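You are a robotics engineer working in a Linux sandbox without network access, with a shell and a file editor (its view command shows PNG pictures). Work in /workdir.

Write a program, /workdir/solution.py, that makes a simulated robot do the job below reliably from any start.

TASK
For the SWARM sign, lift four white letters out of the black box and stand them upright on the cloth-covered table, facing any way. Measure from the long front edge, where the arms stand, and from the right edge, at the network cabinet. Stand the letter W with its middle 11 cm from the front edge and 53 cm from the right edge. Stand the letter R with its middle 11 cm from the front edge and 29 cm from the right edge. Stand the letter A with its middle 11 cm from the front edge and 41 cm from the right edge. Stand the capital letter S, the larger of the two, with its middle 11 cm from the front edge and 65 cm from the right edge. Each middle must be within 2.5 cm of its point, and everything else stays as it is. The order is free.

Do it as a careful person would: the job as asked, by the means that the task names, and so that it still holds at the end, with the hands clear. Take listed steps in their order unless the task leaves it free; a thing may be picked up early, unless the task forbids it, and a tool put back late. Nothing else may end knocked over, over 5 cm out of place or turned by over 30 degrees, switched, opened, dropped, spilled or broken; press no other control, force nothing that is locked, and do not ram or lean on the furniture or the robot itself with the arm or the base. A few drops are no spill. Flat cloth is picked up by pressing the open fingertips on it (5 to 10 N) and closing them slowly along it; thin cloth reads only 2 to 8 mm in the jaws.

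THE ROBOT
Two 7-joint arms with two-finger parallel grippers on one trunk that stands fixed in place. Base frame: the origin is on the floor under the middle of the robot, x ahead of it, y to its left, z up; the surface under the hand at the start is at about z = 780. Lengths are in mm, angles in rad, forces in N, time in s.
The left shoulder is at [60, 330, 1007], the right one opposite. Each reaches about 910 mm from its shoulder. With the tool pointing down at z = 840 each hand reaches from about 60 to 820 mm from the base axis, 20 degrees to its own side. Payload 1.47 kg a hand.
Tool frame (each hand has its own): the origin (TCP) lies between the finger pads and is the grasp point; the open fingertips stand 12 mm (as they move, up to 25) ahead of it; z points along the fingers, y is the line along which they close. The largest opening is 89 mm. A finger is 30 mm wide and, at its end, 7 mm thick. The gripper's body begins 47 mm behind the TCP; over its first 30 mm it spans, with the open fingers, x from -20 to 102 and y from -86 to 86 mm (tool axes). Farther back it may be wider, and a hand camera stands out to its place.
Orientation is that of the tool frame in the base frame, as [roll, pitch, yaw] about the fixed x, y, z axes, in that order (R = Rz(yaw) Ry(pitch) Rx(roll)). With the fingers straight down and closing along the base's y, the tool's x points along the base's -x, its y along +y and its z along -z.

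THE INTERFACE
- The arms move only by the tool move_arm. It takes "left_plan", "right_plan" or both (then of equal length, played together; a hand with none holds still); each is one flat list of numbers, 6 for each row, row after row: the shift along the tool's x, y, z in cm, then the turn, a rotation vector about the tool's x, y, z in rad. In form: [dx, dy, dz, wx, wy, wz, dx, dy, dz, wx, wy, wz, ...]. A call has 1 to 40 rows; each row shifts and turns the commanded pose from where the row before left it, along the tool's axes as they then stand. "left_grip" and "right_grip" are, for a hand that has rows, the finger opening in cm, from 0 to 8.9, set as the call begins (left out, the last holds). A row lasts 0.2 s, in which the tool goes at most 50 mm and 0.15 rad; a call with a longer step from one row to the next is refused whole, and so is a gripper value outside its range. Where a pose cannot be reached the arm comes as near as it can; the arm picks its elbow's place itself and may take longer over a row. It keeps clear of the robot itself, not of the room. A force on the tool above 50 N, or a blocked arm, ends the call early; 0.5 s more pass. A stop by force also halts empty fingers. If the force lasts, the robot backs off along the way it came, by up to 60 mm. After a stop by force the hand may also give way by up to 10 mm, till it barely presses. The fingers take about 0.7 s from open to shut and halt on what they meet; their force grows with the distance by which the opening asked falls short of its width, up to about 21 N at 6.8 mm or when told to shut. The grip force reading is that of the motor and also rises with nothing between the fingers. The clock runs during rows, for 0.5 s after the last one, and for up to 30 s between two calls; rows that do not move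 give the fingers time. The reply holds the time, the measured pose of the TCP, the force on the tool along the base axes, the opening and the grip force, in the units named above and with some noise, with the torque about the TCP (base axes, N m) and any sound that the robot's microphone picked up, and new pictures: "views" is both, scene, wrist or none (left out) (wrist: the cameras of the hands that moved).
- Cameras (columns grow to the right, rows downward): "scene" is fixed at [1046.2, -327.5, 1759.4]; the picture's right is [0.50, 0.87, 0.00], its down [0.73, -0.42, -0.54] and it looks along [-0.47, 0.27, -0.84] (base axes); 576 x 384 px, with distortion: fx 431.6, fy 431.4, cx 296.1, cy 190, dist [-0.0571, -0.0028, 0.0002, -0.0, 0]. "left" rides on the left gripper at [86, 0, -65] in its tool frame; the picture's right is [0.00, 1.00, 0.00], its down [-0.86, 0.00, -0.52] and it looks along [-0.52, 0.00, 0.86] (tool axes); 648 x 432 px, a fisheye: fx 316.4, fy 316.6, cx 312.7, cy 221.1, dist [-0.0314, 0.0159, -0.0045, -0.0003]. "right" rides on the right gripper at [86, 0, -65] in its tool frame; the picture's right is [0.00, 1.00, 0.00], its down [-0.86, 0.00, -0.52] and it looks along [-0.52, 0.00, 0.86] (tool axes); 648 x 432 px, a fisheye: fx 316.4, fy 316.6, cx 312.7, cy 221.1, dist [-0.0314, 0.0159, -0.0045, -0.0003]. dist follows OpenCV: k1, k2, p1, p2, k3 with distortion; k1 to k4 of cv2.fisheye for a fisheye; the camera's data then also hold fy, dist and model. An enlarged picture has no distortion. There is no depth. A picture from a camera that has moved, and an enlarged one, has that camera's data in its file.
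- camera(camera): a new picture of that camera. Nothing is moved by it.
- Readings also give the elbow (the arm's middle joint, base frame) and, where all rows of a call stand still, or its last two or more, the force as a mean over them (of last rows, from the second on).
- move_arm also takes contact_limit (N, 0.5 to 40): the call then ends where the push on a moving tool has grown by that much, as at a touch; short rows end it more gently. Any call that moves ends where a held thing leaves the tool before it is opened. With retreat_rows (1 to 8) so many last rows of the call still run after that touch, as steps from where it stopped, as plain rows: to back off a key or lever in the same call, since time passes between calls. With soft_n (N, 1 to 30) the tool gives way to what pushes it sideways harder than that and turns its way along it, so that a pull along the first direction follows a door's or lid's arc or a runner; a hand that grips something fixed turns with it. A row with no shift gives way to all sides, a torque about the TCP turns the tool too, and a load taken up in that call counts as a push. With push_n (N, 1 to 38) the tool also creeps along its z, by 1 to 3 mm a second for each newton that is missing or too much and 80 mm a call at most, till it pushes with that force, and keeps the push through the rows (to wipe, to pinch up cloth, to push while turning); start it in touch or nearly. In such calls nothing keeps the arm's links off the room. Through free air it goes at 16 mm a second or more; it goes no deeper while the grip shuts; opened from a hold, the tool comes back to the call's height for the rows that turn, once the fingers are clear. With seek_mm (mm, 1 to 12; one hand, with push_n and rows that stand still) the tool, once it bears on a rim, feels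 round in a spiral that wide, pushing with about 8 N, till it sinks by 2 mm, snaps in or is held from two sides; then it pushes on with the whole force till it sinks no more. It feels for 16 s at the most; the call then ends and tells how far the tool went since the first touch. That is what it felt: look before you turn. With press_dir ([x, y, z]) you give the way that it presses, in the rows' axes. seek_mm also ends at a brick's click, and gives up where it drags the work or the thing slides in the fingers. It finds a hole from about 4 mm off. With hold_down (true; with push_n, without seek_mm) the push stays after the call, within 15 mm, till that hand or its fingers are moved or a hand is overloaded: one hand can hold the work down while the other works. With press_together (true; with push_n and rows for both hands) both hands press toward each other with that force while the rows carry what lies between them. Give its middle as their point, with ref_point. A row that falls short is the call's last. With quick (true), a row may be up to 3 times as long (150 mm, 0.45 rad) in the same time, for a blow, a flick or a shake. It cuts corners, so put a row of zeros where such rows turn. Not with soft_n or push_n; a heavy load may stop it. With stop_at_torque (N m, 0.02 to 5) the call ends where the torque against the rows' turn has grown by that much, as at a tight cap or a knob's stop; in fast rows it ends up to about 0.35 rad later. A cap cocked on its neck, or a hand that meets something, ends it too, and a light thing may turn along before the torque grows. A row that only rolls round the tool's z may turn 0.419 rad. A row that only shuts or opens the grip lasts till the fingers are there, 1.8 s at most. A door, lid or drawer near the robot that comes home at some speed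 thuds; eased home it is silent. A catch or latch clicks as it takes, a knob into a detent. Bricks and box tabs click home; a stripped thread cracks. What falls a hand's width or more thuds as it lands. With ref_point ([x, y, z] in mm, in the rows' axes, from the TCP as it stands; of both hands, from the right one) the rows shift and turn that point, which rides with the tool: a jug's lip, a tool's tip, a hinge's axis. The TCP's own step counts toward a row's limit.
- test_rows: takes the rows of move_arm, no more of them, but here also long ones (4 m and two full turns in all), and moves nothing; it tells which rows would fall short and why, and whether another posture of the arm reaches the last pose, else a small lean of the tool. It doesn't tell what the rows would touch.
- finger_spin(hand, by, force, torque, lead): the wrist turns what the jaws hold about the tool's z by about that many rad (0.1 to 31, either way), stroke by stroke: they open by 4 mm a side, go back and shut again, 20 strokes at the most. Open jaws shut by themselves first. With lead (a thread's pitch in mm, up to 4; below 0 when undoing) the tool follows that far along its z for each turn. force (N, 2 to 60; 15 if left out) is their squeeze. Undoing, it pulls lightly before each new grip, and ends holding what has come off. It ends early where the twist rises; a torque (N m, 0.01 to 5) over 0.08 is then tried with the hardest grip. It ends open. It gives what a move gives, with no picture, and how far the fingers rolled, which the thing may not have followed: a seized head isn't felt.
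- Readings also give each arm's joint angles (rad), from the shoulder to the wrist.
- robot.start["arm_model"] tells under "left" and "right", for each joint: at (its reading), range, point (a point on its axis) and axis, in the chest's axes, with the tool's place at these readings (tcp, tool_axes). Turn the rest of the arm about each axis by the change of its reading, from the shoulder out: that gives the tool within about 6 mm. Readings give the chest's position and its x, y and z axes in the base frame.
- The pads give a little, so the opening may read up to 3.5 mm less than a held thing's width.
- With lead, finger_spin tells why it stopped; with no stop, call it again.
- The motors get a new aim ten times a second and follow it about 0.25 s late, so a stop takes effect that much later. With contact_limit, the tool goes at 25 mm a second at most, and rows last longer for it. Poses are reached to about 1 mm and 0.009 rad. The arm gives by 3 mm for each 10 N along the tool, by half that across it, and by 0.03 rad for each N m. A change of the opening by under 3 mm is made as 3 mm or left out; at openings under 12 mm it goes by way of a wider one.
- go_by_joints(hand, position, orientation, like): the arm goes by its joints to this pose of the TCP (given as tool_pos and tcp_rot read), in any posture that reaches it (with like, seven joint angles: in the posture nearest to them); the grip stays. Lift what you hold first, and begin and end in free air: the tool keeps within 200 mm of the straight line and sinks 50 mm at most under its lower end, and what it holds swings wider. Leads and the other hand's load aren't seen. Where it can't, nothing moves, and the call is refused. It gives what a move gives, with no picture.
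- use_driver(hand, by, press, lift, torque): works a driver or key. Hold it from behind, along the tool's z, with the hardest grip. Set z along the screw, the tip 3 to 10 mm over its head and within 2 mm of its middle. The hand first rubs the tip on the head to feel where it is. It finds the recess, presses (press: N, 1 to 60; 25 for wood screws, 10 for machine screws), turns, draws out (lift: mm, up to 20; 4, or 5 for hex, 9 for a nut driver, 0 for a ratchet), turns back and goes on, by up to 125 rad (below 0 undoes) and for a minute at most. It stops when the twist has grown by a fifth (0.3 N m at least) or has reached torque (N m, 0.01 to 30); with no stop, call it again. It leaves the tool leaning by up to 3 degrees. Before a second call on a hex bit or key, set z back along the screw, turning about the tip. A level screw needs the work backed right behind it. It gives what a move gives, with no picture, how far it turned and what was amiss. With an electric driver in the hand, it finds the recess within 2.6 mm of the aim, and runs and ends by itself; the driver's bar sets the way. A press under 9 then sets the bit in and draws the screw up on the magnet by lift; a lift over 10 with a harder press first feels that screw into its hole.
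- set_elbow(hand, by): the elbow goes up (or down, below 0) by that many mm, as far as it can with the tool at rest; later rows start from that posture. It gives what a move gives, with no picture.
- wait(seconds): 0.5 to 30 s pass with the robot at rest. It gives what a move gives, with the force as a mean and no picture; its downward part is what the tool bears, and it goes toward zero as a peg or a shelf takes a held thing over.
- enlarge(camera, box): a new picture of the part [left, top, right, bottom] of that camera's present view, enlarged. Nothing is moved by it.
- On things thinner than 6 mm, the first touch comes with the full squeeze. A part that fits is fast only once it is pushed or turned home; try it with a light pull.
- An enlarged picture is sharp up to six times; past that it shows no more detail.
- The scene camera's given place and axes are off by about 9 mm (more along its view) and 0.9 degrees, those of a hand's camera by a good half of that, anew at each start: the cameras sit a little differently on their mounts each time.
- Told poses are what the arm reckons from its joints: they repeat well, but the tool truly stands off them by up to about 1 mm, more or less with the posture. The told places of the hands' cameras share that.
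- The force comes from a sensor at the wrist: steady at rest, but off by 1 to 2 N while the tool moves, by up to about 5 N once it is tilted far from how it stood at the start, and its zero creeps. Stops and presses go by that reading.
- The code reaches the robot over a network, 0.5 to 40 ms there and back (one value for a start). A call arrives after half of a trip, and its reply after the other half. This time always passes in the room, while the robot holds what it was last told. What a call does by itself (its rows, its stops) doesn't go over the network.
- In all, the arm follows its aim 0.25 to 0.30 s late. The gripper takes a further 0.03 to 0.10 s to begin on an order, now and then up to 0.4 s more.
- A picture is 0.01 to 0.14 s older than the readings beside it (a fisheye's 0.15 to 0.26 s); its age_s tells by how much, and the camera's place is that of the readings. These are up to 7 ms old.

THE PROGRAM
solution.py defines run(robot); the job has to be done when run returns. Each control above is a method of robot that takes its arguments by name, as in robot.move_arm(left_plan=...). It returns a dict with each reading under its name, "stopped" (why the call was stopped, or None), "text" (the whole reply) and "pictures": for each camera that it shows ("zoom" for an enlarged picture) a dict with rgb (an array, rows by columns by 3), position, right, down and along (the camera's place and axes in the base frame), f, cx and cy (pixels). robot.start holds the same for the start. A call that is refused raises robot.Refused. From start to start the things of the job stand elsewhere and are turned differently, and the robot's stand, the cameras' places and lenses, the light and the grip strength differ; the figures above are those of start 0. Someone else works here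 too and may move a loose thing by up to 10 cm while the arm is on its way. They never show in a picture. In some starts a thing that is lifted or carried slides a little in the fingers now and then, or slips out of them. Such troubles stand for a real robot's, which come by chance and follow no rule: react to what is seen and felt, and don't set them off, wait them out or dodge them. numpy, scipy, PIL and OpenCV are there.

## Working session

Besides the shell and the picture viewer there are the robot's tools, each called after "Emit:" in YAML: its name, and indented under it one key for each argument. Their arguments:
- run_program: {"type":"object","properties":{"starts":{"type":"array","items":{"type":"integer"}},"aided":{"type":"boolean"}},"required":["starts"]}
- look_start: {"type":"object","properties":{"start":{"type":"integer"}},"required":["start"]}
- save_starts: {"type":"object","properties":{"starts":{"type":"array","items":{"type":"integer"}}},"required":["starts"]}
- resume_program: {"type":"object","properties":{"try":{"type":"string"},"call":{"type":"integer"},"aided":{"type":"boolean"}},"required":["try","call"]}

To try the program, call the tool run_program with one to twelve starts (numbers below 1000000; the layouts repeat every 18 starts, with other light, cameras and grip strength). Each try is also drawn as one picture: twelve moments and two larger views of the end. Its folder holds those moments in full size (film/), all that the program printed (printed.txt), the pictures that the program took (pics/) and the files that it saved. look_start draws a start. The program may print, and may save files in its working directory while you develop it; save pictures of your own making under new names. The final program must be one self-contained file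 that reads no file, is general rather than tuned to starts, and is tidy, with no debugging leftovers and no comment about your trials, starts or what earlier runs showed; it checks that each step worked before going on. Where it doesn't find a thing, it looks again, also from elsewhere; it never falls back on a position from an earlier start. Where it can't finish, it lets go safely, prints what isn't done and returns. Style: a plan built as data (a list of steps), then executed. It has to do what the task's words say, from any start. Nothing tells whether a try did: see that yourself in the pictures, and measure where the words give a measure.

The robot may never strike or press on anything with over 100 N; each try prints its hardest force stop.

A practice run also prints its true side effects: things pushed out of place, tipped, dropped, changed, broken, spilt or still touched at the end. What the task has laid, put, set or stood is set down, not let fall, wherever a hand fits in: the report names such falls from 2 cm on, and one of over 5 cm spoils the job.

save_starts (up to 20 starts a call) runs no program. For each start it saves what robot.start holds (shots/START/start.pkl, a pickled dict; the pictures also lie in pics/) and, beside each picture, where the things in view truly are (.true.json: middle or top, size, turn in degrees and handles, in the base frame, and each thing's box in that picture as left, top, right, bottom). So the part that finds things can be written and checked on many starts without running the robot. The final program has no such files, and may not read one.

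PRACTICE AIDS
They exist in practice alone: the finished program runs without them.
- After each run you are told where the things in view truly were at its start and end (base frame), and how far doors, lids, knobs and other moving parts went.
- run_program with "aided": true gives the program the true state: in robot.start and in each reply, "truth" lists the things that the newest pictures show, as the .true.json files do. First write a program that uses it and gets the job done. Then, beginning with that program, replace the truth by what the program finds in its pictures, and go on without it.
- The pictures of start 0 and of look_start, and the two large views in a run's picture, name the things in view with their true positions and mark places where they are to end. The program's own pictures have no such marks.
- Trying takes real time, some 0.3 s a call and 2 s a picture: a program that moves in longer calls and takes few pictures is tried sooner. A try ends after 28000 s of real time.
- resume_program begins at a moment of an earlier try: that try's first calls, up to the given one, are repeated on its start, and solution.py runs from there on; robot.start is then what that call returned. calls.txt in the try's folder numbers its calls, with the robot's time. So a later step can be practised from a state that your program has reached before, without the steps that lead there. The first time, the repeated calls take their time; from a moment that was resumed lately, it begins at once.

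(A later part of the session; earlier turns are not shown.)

View /tmp/m_scene0.png

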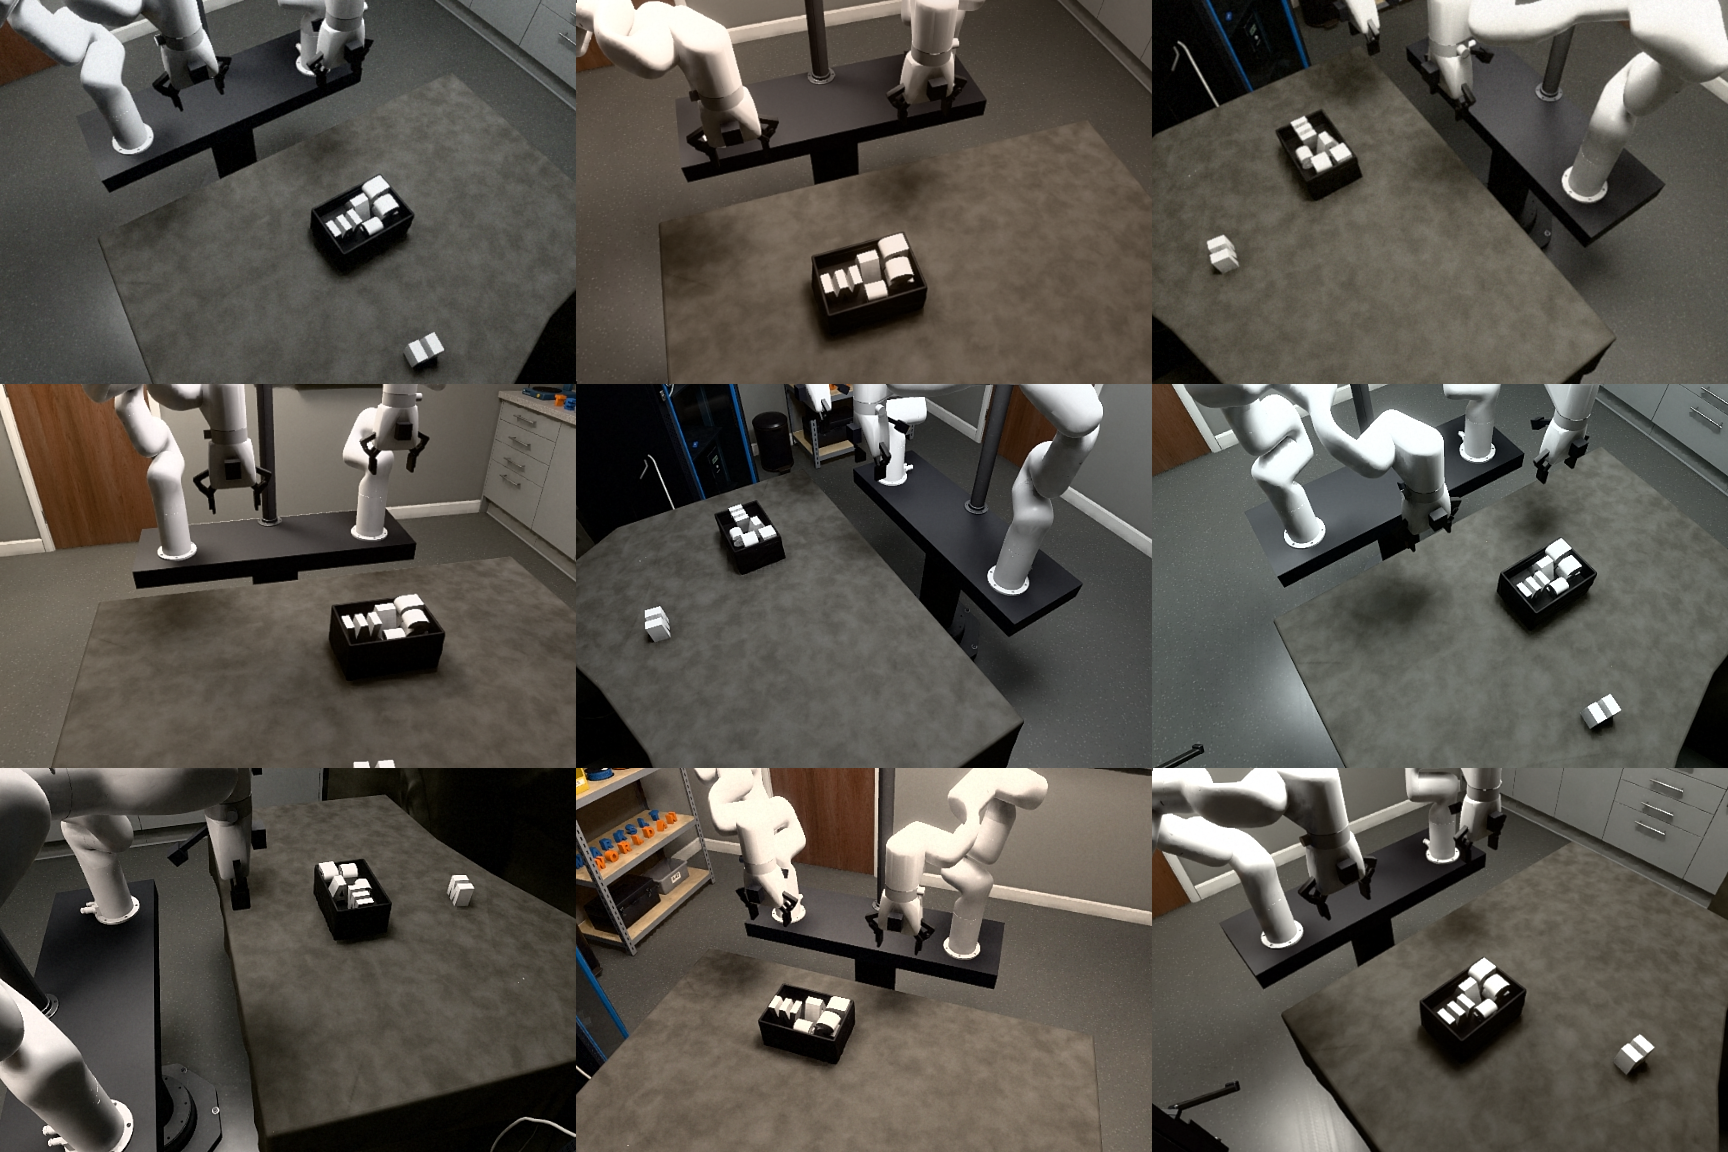

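View /tmp/m_left0.png

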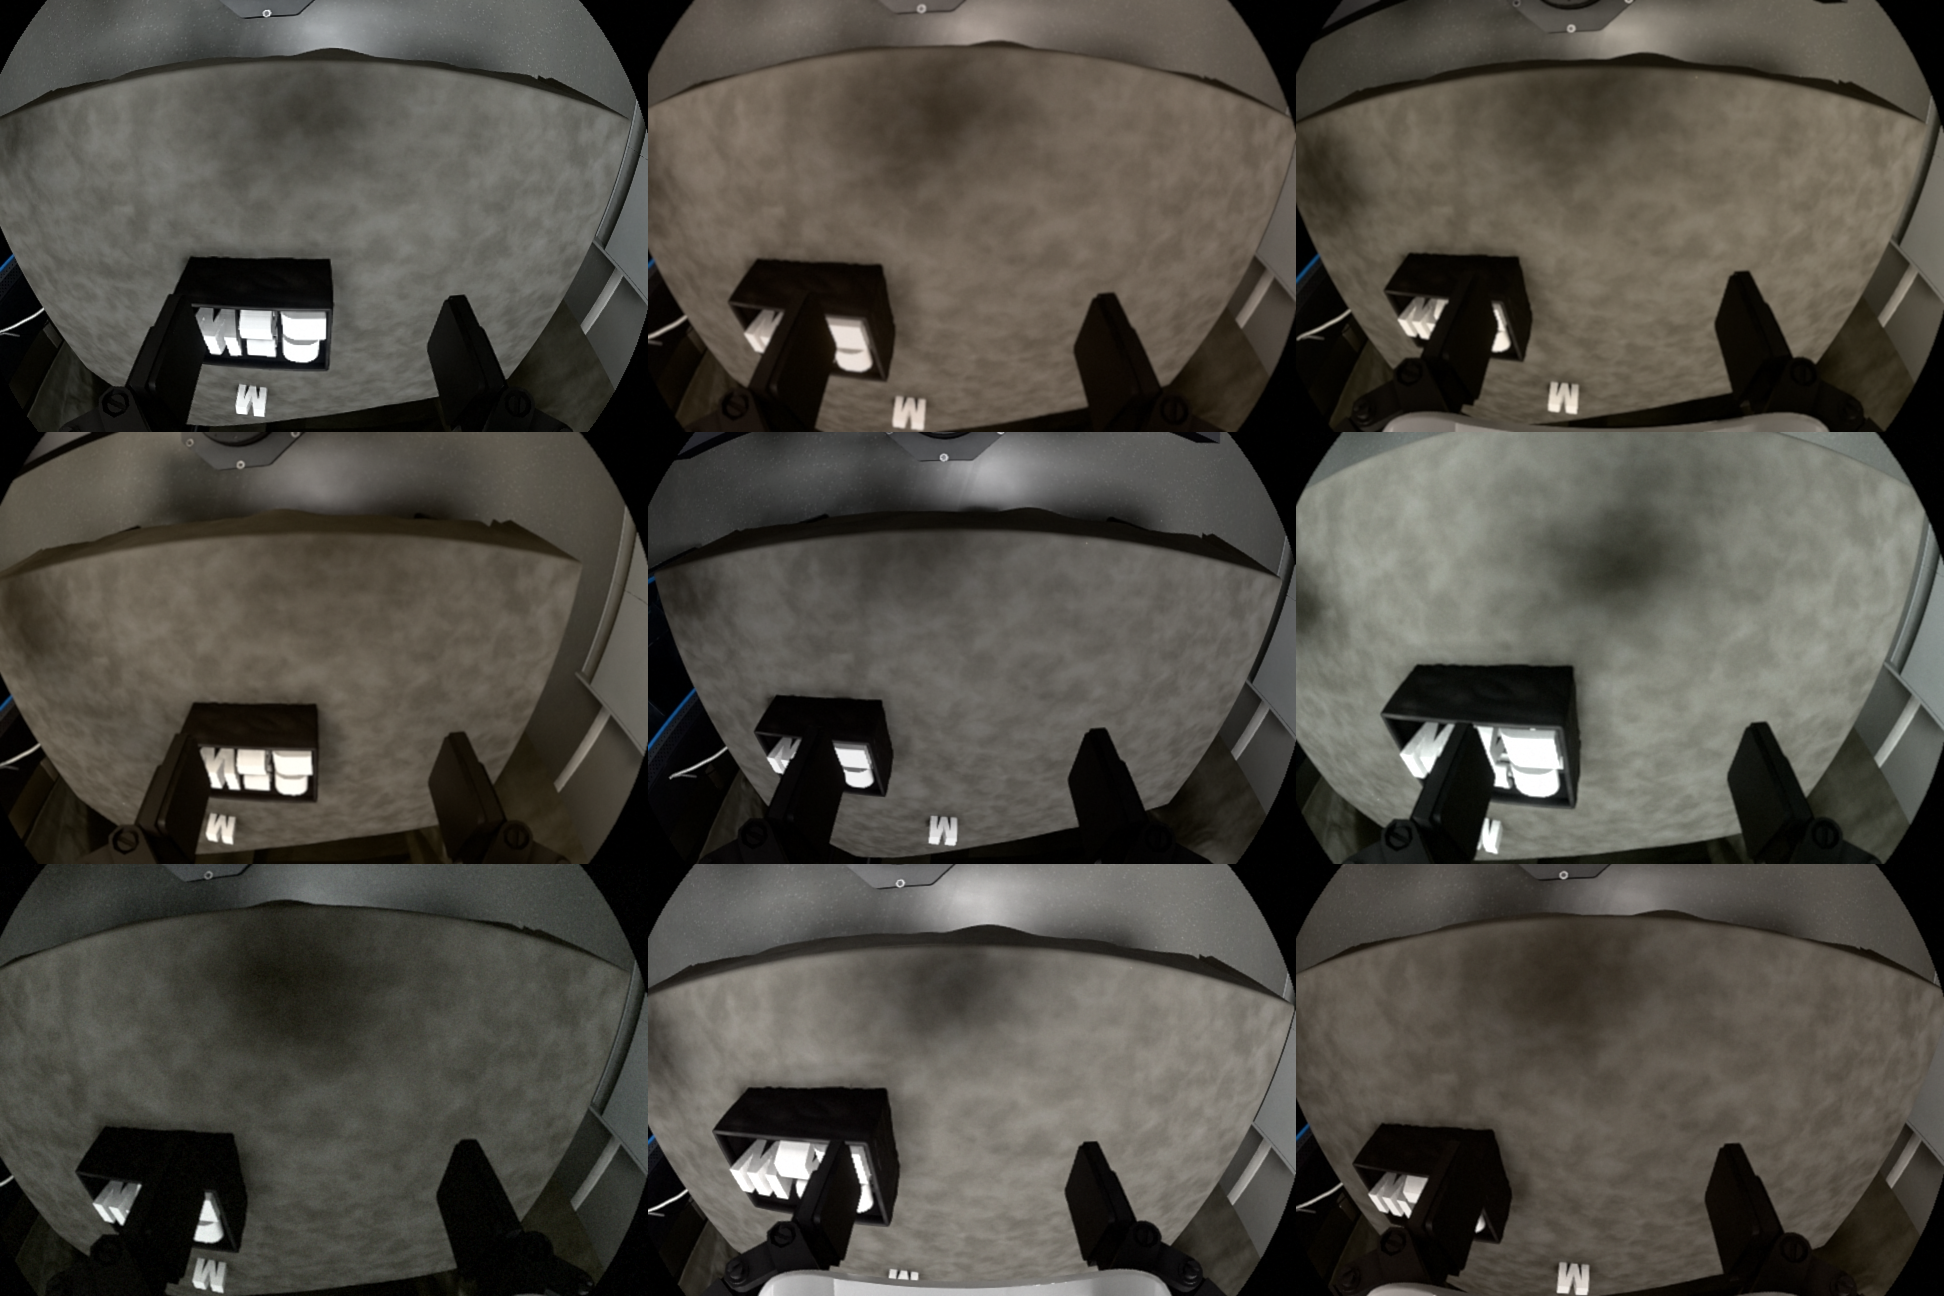

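```bash
mkdir -p /workdir/dev; cd /workdir; cat > dev/base.py <<'EOF'
import numpy as np, pickle, cv2
from scipy.spatial.transform import Rotation as Rot
def down(yaw=0., lean=0., roll=0.):
    R0=np.array([[-1.,0,0],[0,1,0],[0,0,-1]])
    return Rot.from_euler('z',yaw).as_matrix()@R0@Rot.from_euler('y',lean).as_matrix()@Rot.from_euler('x',roll).as_matrix()
class Arm:
    def __init__(s,robot):
        s.r=robot; s.last=robot.start
    def pose(s,h):
        return np.array(s.last[h+'_tool_pos'],float),Rot.from_euler('xyz',s.last[h+'_tcp_rot']).as_matrix()
    def rows(s,h,p,R,step=40,turn=.12):
        p0,R0=s.pose(h)
        w=Rot.from_matrix(R0.T@R).as_rotvec()
        n=int(max(1,np.ceil(np.linalg.norm(p-p0)/step),np.ceil(np.linalg.norm(w)/turn)))
        out=[];Rc=R0
        for i in range(n):
            out+=list(Rc.T@(p-p0)/n/10)+list(w/n)
            Rc=Rc@Rot.from_rotvec(w/n).as_matrix()
        return [float(v) for v in out]
    def go(s,h,p,R,grip=None,step=40,**k):
        p=np.array(p,float)
        rows=s.rows(h,p,R,step)
        kw={h+'_plan':rows}
        if grip is not None: kw[h+'_grip']=grip/10
        s.last=s.r.move_arm(**kw,**k)
        q,Q=s.pose(h)
        print('go',h,p.round(1),'err',(q-p).round(1),np.linalg.norm(Rot.from_matrix(Q.T@R).as_rotvec()).round(3),s.last['stopped'],s.last[h+'_wrist_force'],s.last[h+'_gripper_width'],s.last[h+'_joint angles'])
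        return s.last
def project(pic,P):
    P=np.asarray(P,float)
    d=P-pic['position']; x=d@pic['right']; y=d@pic['down']; z=d@pic['along']
    if pic.get('model')=='fisheye':
        r=np.hypot(x,y); th=np.arctan2(r,z); k=pic['dist']
        td=th*(1+k[0]*th**2+k[1]*th**4+k[2]*th**6+k[3]*th**8); s=td/np.maximum(r,1e-9)
        return np.stack([pic['cx']+pic['f']*x*s,pic['cy']+pic['fy']*y*s],-1)
    x=x/z;y=y/z
    if pic.get('model')=='radial':
        k=pic['dist'];r2=x*x+y*y;g=1+k[0]*r2+k[1]*r2**2+k[4]*r2**3
        x,y=x*g+2*k[2]*x*y+k[3]*(r2+2*x*x),y*g+k[2]*(r2+2*y*y)+2*k[3]*x*y
    return np.stack([pic['cx']+pic['f']*x,pic['cy']+pic.get('fy',pic['f'])*y],-1)
CAM=np.array([86.,0,-65]); ALONG=np.array([-.518,0,.8554])
EOF
cat dev/base.py > solution.py; cat >> solution.py <<'EOF'
def run(robot):
    a=Arm(robot)
    T={t['name']:t for t in robot.start['truth']}
    print(robot.start['truth'])
    c=np.array(T['letter box']['centre']); c[2]=870
    log=[]
    a.go('right',[350,-350,1100],down())
    for yaw,lean,dist in [(0,0.544,250),(0,0.1,260),(1.57,0.1,260),(-1.57,0.1,260),(0,-0.3,280)]:
        R=down(yaw,lean)
        p=c-R@ALONG*dist-R@CAM
        r=a.go('left',p,R,views='wrist')
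        pic=r['pictures']['left']
        u=project(pic,c)
        z=robot.enlarge(camera='left',box=[int(u[0]-165),int(u[1]-110),int(u[0]+165),int(u[1]+110)])
        print(z['text']); print({k:v for k,v in z['pictures']['zoom'].items() if k!='rgb'},z['pictures']['zoom']['rgb'].shape)
        log.append((r,z))
    pickle.dump(log,open('log.pkl','wb'))
EOF
```

```text
(no output)
```

Emit:
run_program:
  starts: [7]
  aided: true

```text
start 7: the program ran to its end; ended at 16 s after 11 calls; force stops 0; side effects: none; picture: runs/002_start7/film.png
truly, at the start (base frame, mm): letter w middle [593.0, -57.0, 852.0], turned -89.0 degrees; table's front strip top [509.0, 132.0, 780.0], turned -90.0 degrees; letter r middle [548.0, 66.0, 852.0], turned -89.0 degrees; letter a middle [560.0, 8.0, 852.0], turned 1.0 degrees; capital letter s middle [601.0, 63.0, 852.0], turned -93.0 degrees; letter box middle [589.0, -6.0, 827.0], turned -90.0 degrees; small letter s middle [625.0, 5.0, 844.0], turned -2.0 degrees
truly, at the end (base frame, mm): letter w middle [593.0, -57.0, 852.0], turned -89.0 degrees; table's front strip top [509.0, 132.0, 780.0], turned -90.0 degrees; letter r middle [548.0, 66.0, 852.0], turned -89.0 degrees; letter a middle [560.0, 8.0, 852.0], turned 1.0 degrees; capital letter s middle [601.0, 63.0, 852.0], turned -93.0 degrees; small letter s middle [625.0, 5.0, 844.0], turned -2.0 degrees; letter box middle [589.0, -6.0, 827.0], turned -90.0 degrees
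, 94.0], 'yaw': -90.0, 'tilt': 0, 'foot_top_z': [780.0, 874.0]}, {'name': 'small letter s', 'centre': [625.0, 5.0, 844.0], 'size': [38.0, 40.0, 43.0], 'yaw': -2.0, 'tilt': 0, 'foot_top_z': [822.0, 865.0]}]
go right [ 350. -350. 1100.] err [-0.1  0.1  0.7] 0.006 None [0.3, -0.1, 0.1] 88.7 [1.087, -0.932, -0.642, 2.175, -0.511, 1.756, -2.581]
go left [ 628.8   -6.  1019.9] err [-59.3  55.7  -3.3] 0.158 None [-0.7, -0.8, 0.0] 88.7 [0.459, 0.997, -0.178, 0.365, 0.325, 2.136, -2.683]
1.45 times; it has an f, cx and cy of its own
{'position': array([ 513.7,   51. , 1106.9]), 'right': array([ 0.0031,  1.    , -0.0011]), 'down': array([ 0.9875, -0.0028,  0.1574]), 'along': array([ 0.1574, -0.0017, -0.9875]), 'f': 459.3, 'cx': 491.7, 'cy': 221.2, 'age_s': 0.165} (648, 648, 3)
go left [ 556.3   -6.  1031.5] err [-0.2  1.4 -0.8] 0.009 None [-0.1, 0.0, -0.9] 88.7 [0.703, 0.557, -0.216, 1.091, 0.169, 1.599, -2.628]
1.67 times; it has an f, cx and cy of its own
{'position': array([ 477. ,   -3.8, 1102.7]), 'right': array([-0.0024,  1.    , -0.0023]), 'down': array([0.9058, 0.0032, 0.4236]), 'along': array([ 0.4236, -0.001 , -0.9058]), 'f': 528.9, 'cx': 330.5, 'cy': 317.6, 'age_s': 0.155} (648, 648, 3)
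go left [ 589.   -38.7 1031.5] err [ 0.  -0.7  0.7] 0.01 None [0.1, 0.0, -0.3] 88.7 [0.81, 0.621, -0.389, 1.04, 0.304, 1.468, -1.105]
1.67 times; it has an f, cx and cy of its own
{'position': array([ 587.8, -117.7, 1103. ]), 'right': array([-1.    ,  0.0026, -0.0088]), 'down': array([-0.0015,  0.9011,  0.4336]), 'along': array([ 0.009 ,  0.4337, -0.901 ]), 'f': 529.9, 'cx': 320.7, 'cy': 326.3, 'age_s': 0.162} (648, 648, 3)
go left [ 589.    26.7 1031.5] err [ -0.5 -13.8  -0.4] 0.68 None [-0.6, -0.5, -0.4] 88.7 [0.082, 1.257, 1.988, 0.827, -1.597, 2.182, -3.06]
1.64 times; it has an f, cx and cy of its own
{'position': array([ 538.3,   75.2, 1102.1]), 'right': array([ 0.777 ,  0.6294, -0.0018]), 'down': array([ 0.5677, -0.6995,  0.4341]), 'along': array([ 0.2719, -0.3384, -0.9009]), 'f': 517.8, 'cx': 359.8, 'cy': 365.5, 'age_s': 0.155} (648, 648, 3)
go left [ 481.    -6.  1019.3] err [ 0.3  0.  -0.4] 0.003 None [0.2, -0.1, -0.5] 88.7 [-0.283, 1.44, 2.117, 1.815, -1.623, 2.054, -1.66]
1.68 times; it has an f, cx and cy of its own
{'position': array([ 380.1,   -5.2, 1053.8]), 'right': array([ 6.0e-04,  1.0e+00, -2.7e-03]), 'down': array([0.6638, 0.0016, 0.748 ]), 'along': array([ 0.748 , -0.0022, -0.6638]), 'f': 530.1, 'cx': 325.5, 'cy': 321.8, 'age_s': 0.182} (648, 648, 3)
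```

```bash
cd /workdir; ls -R runs/002_start7; cat runs/002_start7/calls.txt | cut -c1-200; python3 -c "
import pickle,cv2,numpy as np
L=pickle.load(open('runs/002_start7/log.pkl','rb'))
ims=[z['pictures']['zoom']['rgb'][:,:,::-1] for r,z in L]
ims.append(cv2.resize(L[1][0]['pictures']['left']['rgb'][:,:,::-1],(648,648)))
cv2.imwrite('/tmp/a.png',np.vstack([np.hstack(ims[:3]),np.hstack(ims[3:])]))
"
```

```text
runs/002_start7:
calls.txt
film
film.png
log.pkl
pics
printed.txt
solution.py

runs/002_start7/film:
00_0s.png
01_0s.png
02_5s.png
03_5s.png
04_5s.png
05_5s.png
06_14s.png
07_14s.png
08_14s.png
09_14s.png
10_16s.png
11_16s.png

runs/002_start7/pics:
000_left.json
000_left.png
000_right.json
000_right.png
000_scene.json
000_scene.png
002_left.json
002_left.png
003_zoom.json
003_zoom.png
004_left.json
004_left.png
006_zoom.json
006_zoom.png
007_left.json
007_left.png
008_zoom.json
008_zoom.png
009_left.json
009_left.png
011_zoom.json
011_zoom.png
012_left.json
012_left.png
013_zoom.json
013_zoom.png
1 1.8 s move_arm
2 3.8 s move_arm
3 3.8 s enlarge
4 5.0 s move_arm
5 5.1 s enlarge
6 8.6 s move_arm
7 8.6 s enlarge
8 14.0 s move_arm
9 14.1 s enlarge
10 16.4 s move_arm
11 16.4 s enlarge
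```

View /tmp/a.png

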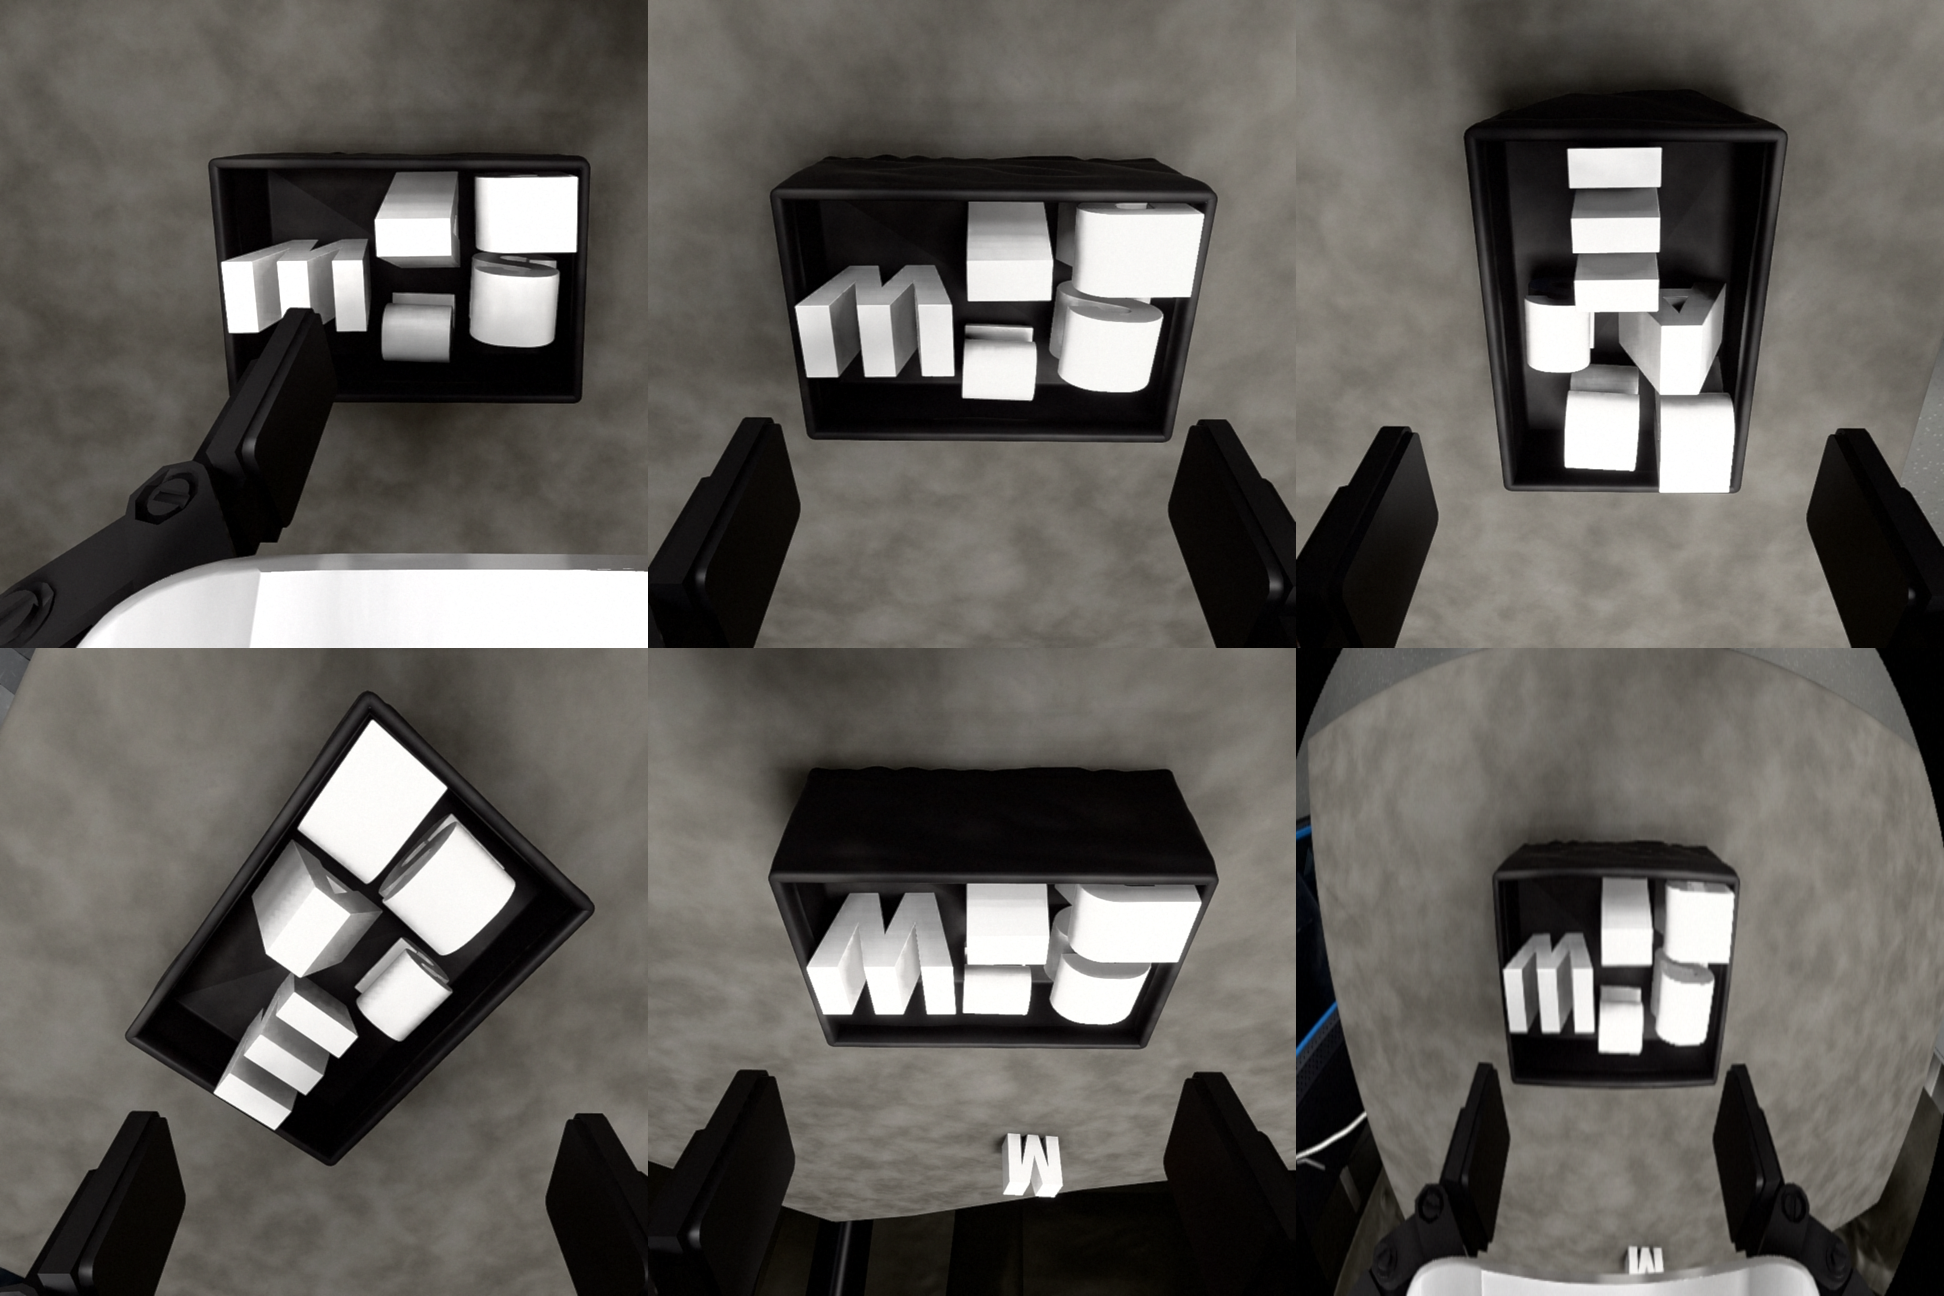

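```bash
cd /workdir; python3 -c "
import sys; sys.path.insert(0,'dev')
from base import *
L=pickle.load(open('runs/002_start7/log.pkl','rb'))
T=L[1][0]['truth']
ims=[]
for i in [0,1,2,3]:
    pic=L[i][1]['pictures']['zoom']
    im=(255*(pic['rgb'][:,:,::-1]/255.)**0.55).astype(np.uint8).copy()
    im=cv2.resize(im,None,fx=2,fy=2,interpolation=cv2.INTER_CUBIC)
    for t in T:
        if 'centre' not in t: continue
        a=np.radians(t['yaw']);R=Rot.from_euler('z',a).as_matrix()
        s=np.array(t['size'])/2
        P=np.array([[1,1,1],[1,-1,1],[-1,-1,1],[-1,1,1]])*s@R.T+t['centre']
        u=project(pic,P)*2+.5
        cv2.polylines(im,[(u*16).astype(np.int32)],True,(0,0,255),1,cv2.LINE_AA,4)
    ims.append(im[150:1150,200:1200])
cv2.imwrite('/tmp/a.png',np.vstack([np.hstack(ims[:2]),np.hstack(ims[2:])]))
"; python3 -c "import PIL; print(PIL.__version__)"; fc-list 2>/dev/null | head
```

```text
12.3.0
```

View /tmp/a.png

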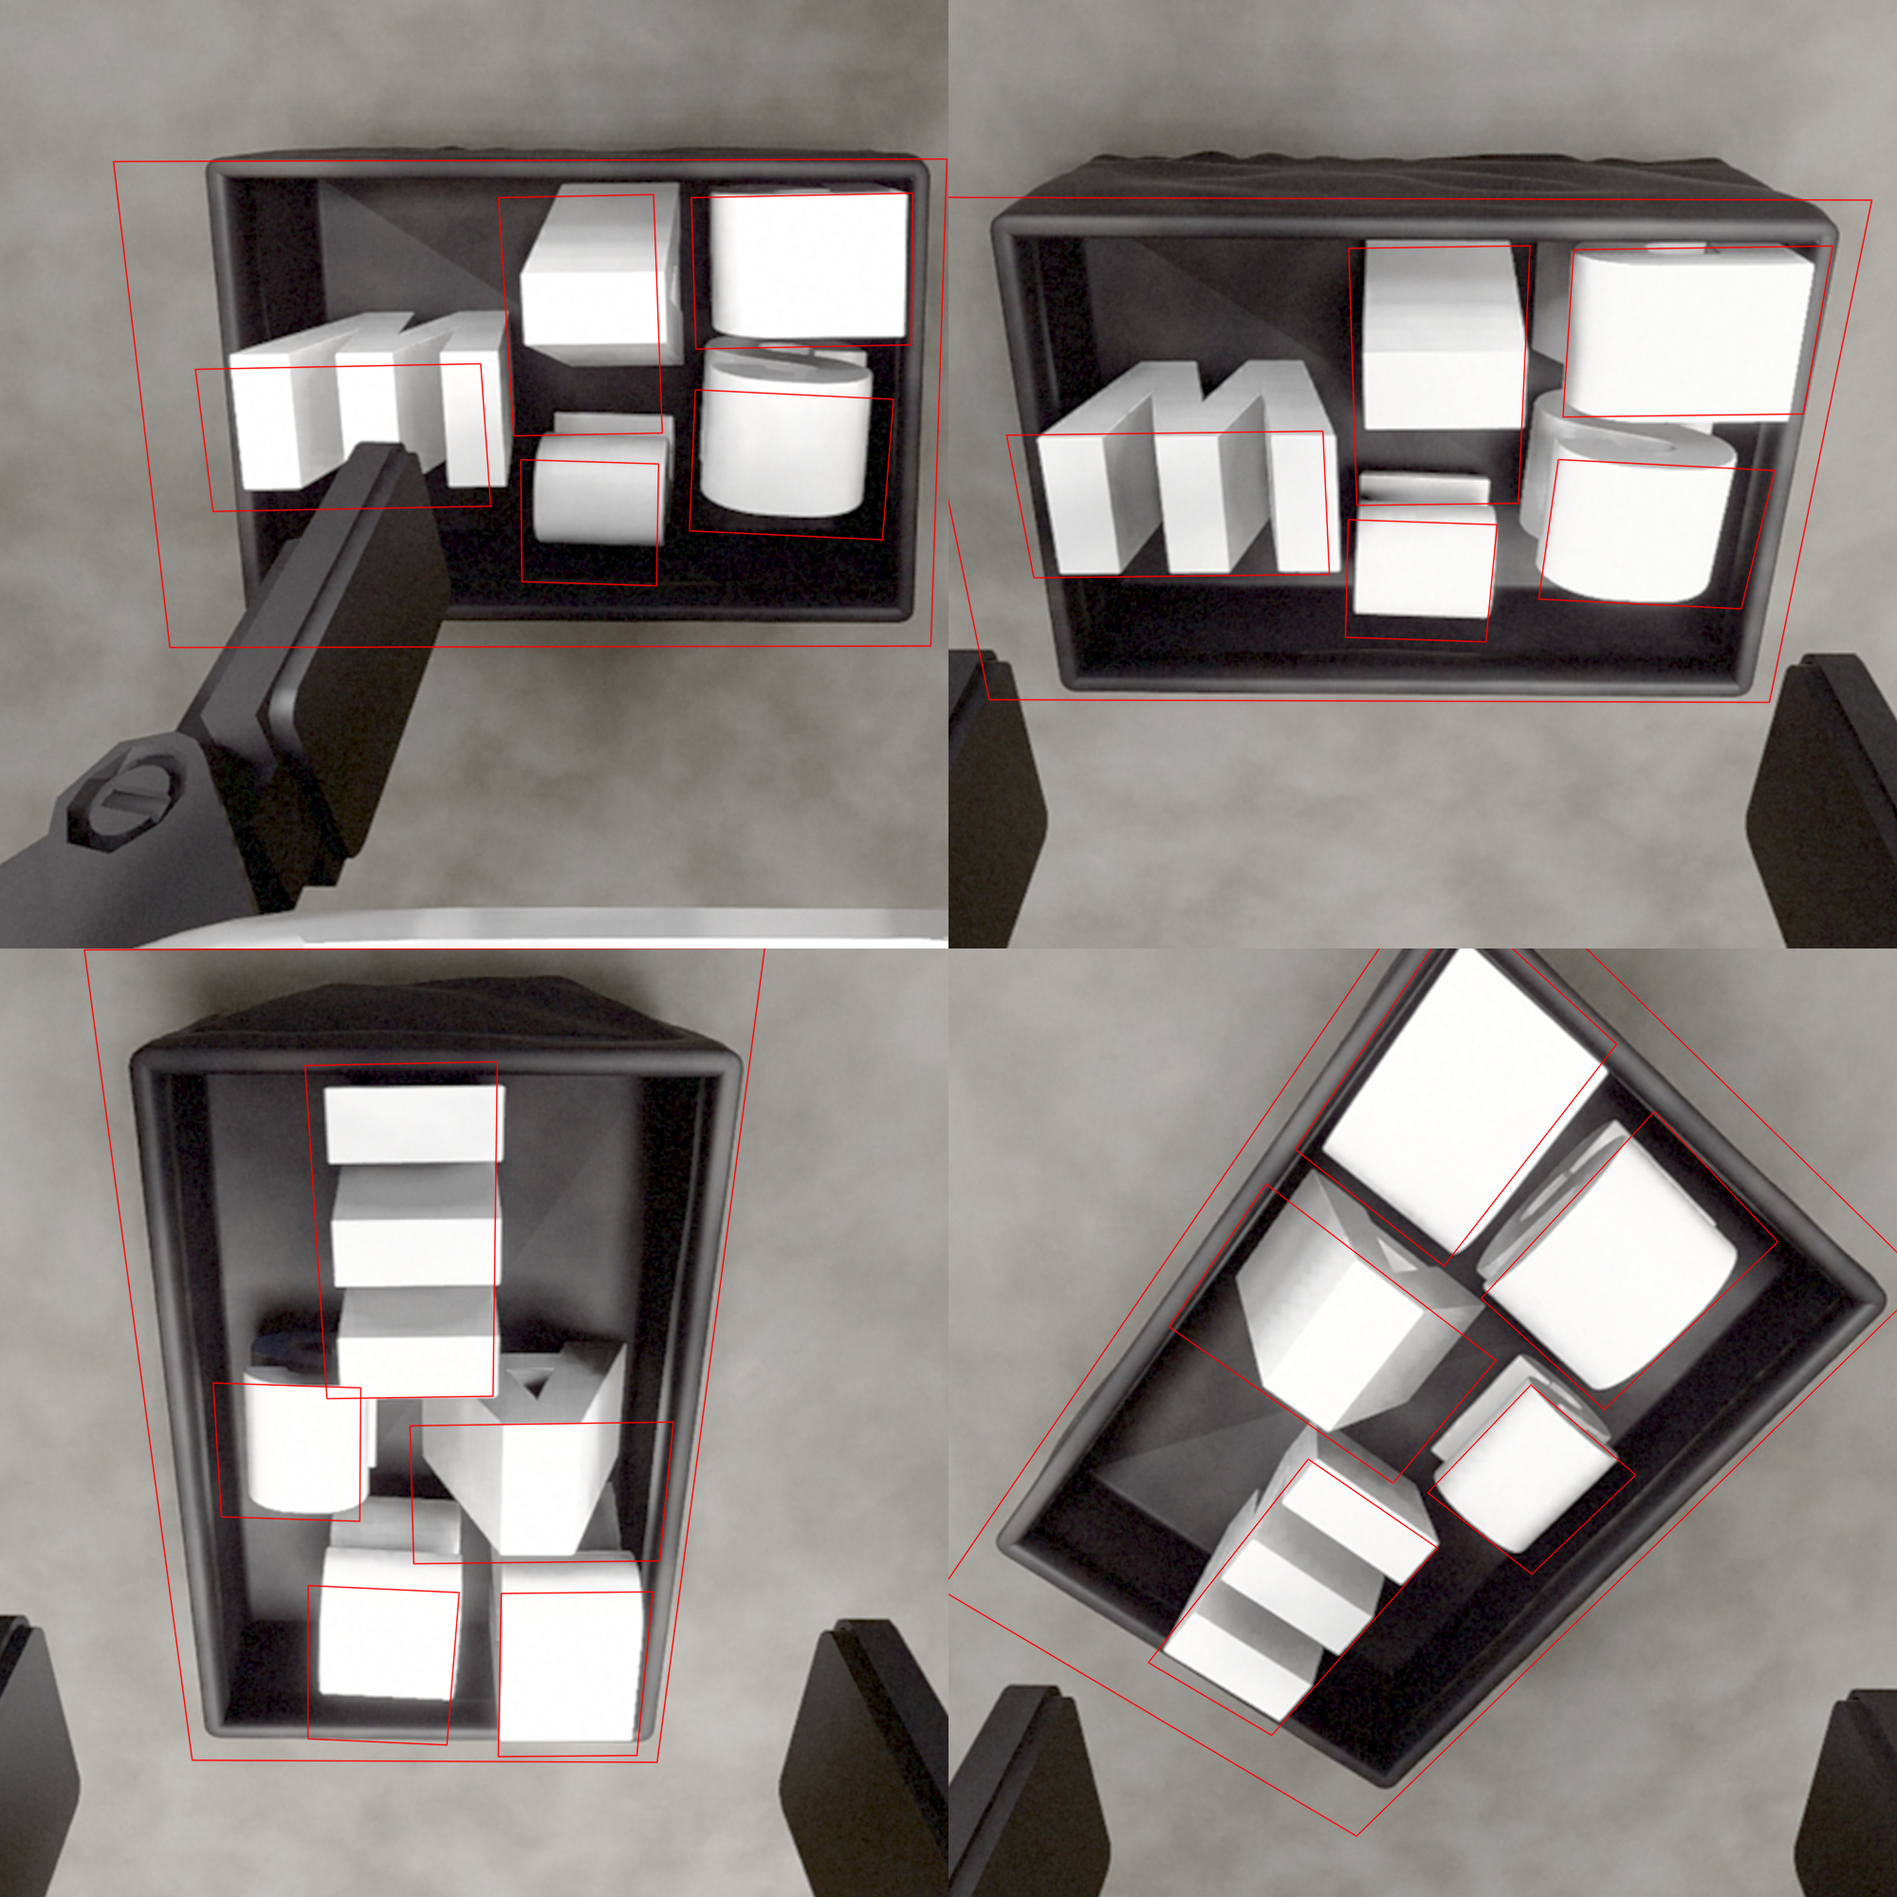

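```bash
cd /workdir; cat dev/base.py > solution.py; cat >> solution.py <<'EOF'
def run(robot):
    a=Arm(robot)
    log=[]
    sc=robot.start['pictures']['scene']
    for g in [88,70,58,52,46,40,20,0]:
        a.go('right',[500,-200,815],down(),grip=g)
        r=a.go('right',[500,-200,785],down(),contact_limit=3,step=3)
        r=a.last=robot.wait(seconds=.5)
        print('TOUCH',g,r['right_gripper_width'],r['right_tool_pos'],r['right_wrist_force'])
        a.go('right',[500,-200,815],down())
    p=np.array([600,-200,950.])
    d=sc['position']-p; d/=np.linalg.norm(d)
    R=down(np.arctan2(d[1],d[0]),-np.arcsin(d[2]))
    for g in [88,54]:
        r=a.go('right',p,R,grip=g)
        a.go('right',p,R,grip=g)
        u=project(sc,p-R[:,2]*30)
        z=robot.enlarge(camera='scene',box=[int(u[0]-48),int(u[1]-48),int(u[0]+48),int(u[1]+48)])
        log.append((r,z))
    pickle.dump(log,open('log.pkl','wb'))
    print(r['text'])
    print(robot.test_rows(right_plan=a.rows('right',np.array([900,0,900.]),down()))['text'])
    print(robot.test_rows(right_plan=a.rows('right',np.array([600,0,900.]),down())))
EOF
```

```text
(no output)
```

Emit:
run_program:
  starts: [3]
  aided: true

```text
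start 3: the program ran to its end; ended at 44 s after 40 calls; force stops 0; side effects: none; picture: runs/003_start3/film.png
truly, at the start (base frame, mm): letter w middle [694.0, 87.0, 852.0], turned -89.0 degrees; table's front strip top [509.0, 82.0, 780.0], turned -90.0 degrees; letter r middle [649.0, 210.0, 852.0], turned -89.0 degrees; letter a middle [661.0, 152.0, 852.0], turned 1.0 degrees; capital letter s middle [702.0, 207.0, 852.0], turned -93.0 degrees; letter box middle [690.0, 138.0, 827.0], turned -90.0 degrees; small letter s middle [726.0, 149.0, 844.0], turned -2.0 degrees
truly, at the end (base frame, mm): letter w middle [694.0, 87.0, 852.0], turned -89.0 degrees; table's front strip top [509.0, 82.0, 780.0], turned -90.0 degrees; letter r middle [649.0, 210.0, 852.0], turned -89.0 degrees; letter a middle [661.0, 152.0, 852.0], turned 1.0 degrees; capital letter s middle [702.0, 207.0, 852.0], turned -93.0 degrees; letter box middle [690.0, 138.0, 827.0], turned -90.0 degrees; small letter s middle [726.0, 149.0, 844.0], turned -2.0 degrees
.] err [-1.1 -0.1  0.1] 0.006 None [-0.2, 0.0, 0.7] 88.0 [0.871, 0.023, -0.641, 2.307, -0.415, 0.262, -2.555]
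go right [ 600. -200.  950.] err [ 1.5 -0.5  0.5] 0.005 None [-0.2, 0.0, 0.0] 88.0 [0.867, 0.031, -0.635, 2.297, -0.37, 0.271, -2.594]
go right [ 600. -200.  950.] err [-0.5  0.  -0.3] 0.008 None [-0.4, 0.1, 0.0] 54.0 [0.871, 0.028, -0.639, 2.302, -0.426, 0.267, -2.548]
go right [ 600. -200.  950.] err [-0.4  0.1  0.9] 0.004 None [-0.6, -0.1, 0.2] 54.0 [0.867, 0.024, -0.635, 2.3, -0.384, 0.272, -2.581]
time_s: 43.4
left_tool_pos: [391.7, 246.2, 1097.7]
left_tcp_rot: [3.141, 0.0, 3.14]
left_wrist_force: [0.2, -0.2, -0.1]
left_moment: [0.04, 0.02, 0.02]
left_gripper_width: 88.7
left_grip_force: 0.2
left_joint angles: [1.049, -0.572, -0.571, 2.087, -0.297, 1.552, -2.585]
left_elbow: [24.1, 450.1, 1277.2]
right_tool_pos: [599.5, -200.0, 949.7]
right_tcp_rot: [-3.133, 0.584, -3.115]
right_wrist_force: [-0.4, 0.1, 0.0]
right_moment: [0.0, -0.05, -0.03]
right_gripper_width: 54.0
right_grip_force: 0.0
right_joint angles: [0.871, 0.028, -0.639, 2.302, -0.426, 0.267, -2.548]
right_elbow: [115.9, -312.1, 1299.1]
right joints allow a turn about the tool's z of: [5.585, -0.524]
chest position: [-0.1, -0.1, 1007.1]
chest axes: [[1.0, 0.0, 0.0], [0.0, 1.0, 0.0], [0.0, 0.0, 1.0]]
right hand would fall short: row 7, 8, 9, 10 (row 7: the arm is stretched; short by 37.0 mm and 0.052 rad; no clear posture reaches the last pose from here)
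{'stopped': None, 'text': 'every row is in reach', 'every row is in reach': '', 'truth': [{'name': 'letter w', 'centre': [694.0, 87.0, 852.0], 'size': [76.0, 40.0, 60.0], 'yaw': -89.0, 'tilt': 0, 'foot_top_z': [822.0, 882.0]}, {'name': "table's front strip", 'top': [509.0, 82.0, 780.0], 'size': [1185.0, 288.0], 'yaw': -90.0}, {'name': 'letter r', 'centre': [649.0, 210.0, 852.0], 'size': [57.0, 40.0, 60.0], 'yaw': -89.0, 'tilt': 0, 'foot_top_z': [822.0, 882.0]}, {'name': 'letter a', 'centre': [661.0, 152.0, 852.0], 'size': [64.0, 40.0, 60.0], 'yaw': 1.0, 'tilt': 0, 'foot_top_z': [822.0, 882.0]}, {'name': 'capital letter s', 'centre': [702.0, 207.0, 852.0], 'size': [53.0, 40.0, 60.0], 'yaw': -93.0, 'tilt': 0, 'foot_top_z': [822.0, 882.0]}, {'name': 'letter box', 'centre': [690.0, 138.0, 827.0], 'size': [221.0, 140.0, 94.0], 'yaw': -90.0, 'tilt': 0, 'foot_top_z': [780.0, 874.0]}, {'name': 'small letter s', 'centre': [726.0, 149.0, 844.0], 'size': [38.0, 40.0, 43.0], 'yaw': -2.0, 'tilt': 0, 'foot_top_z': [822.0, 865.0]}], 'pictures': {}}
```

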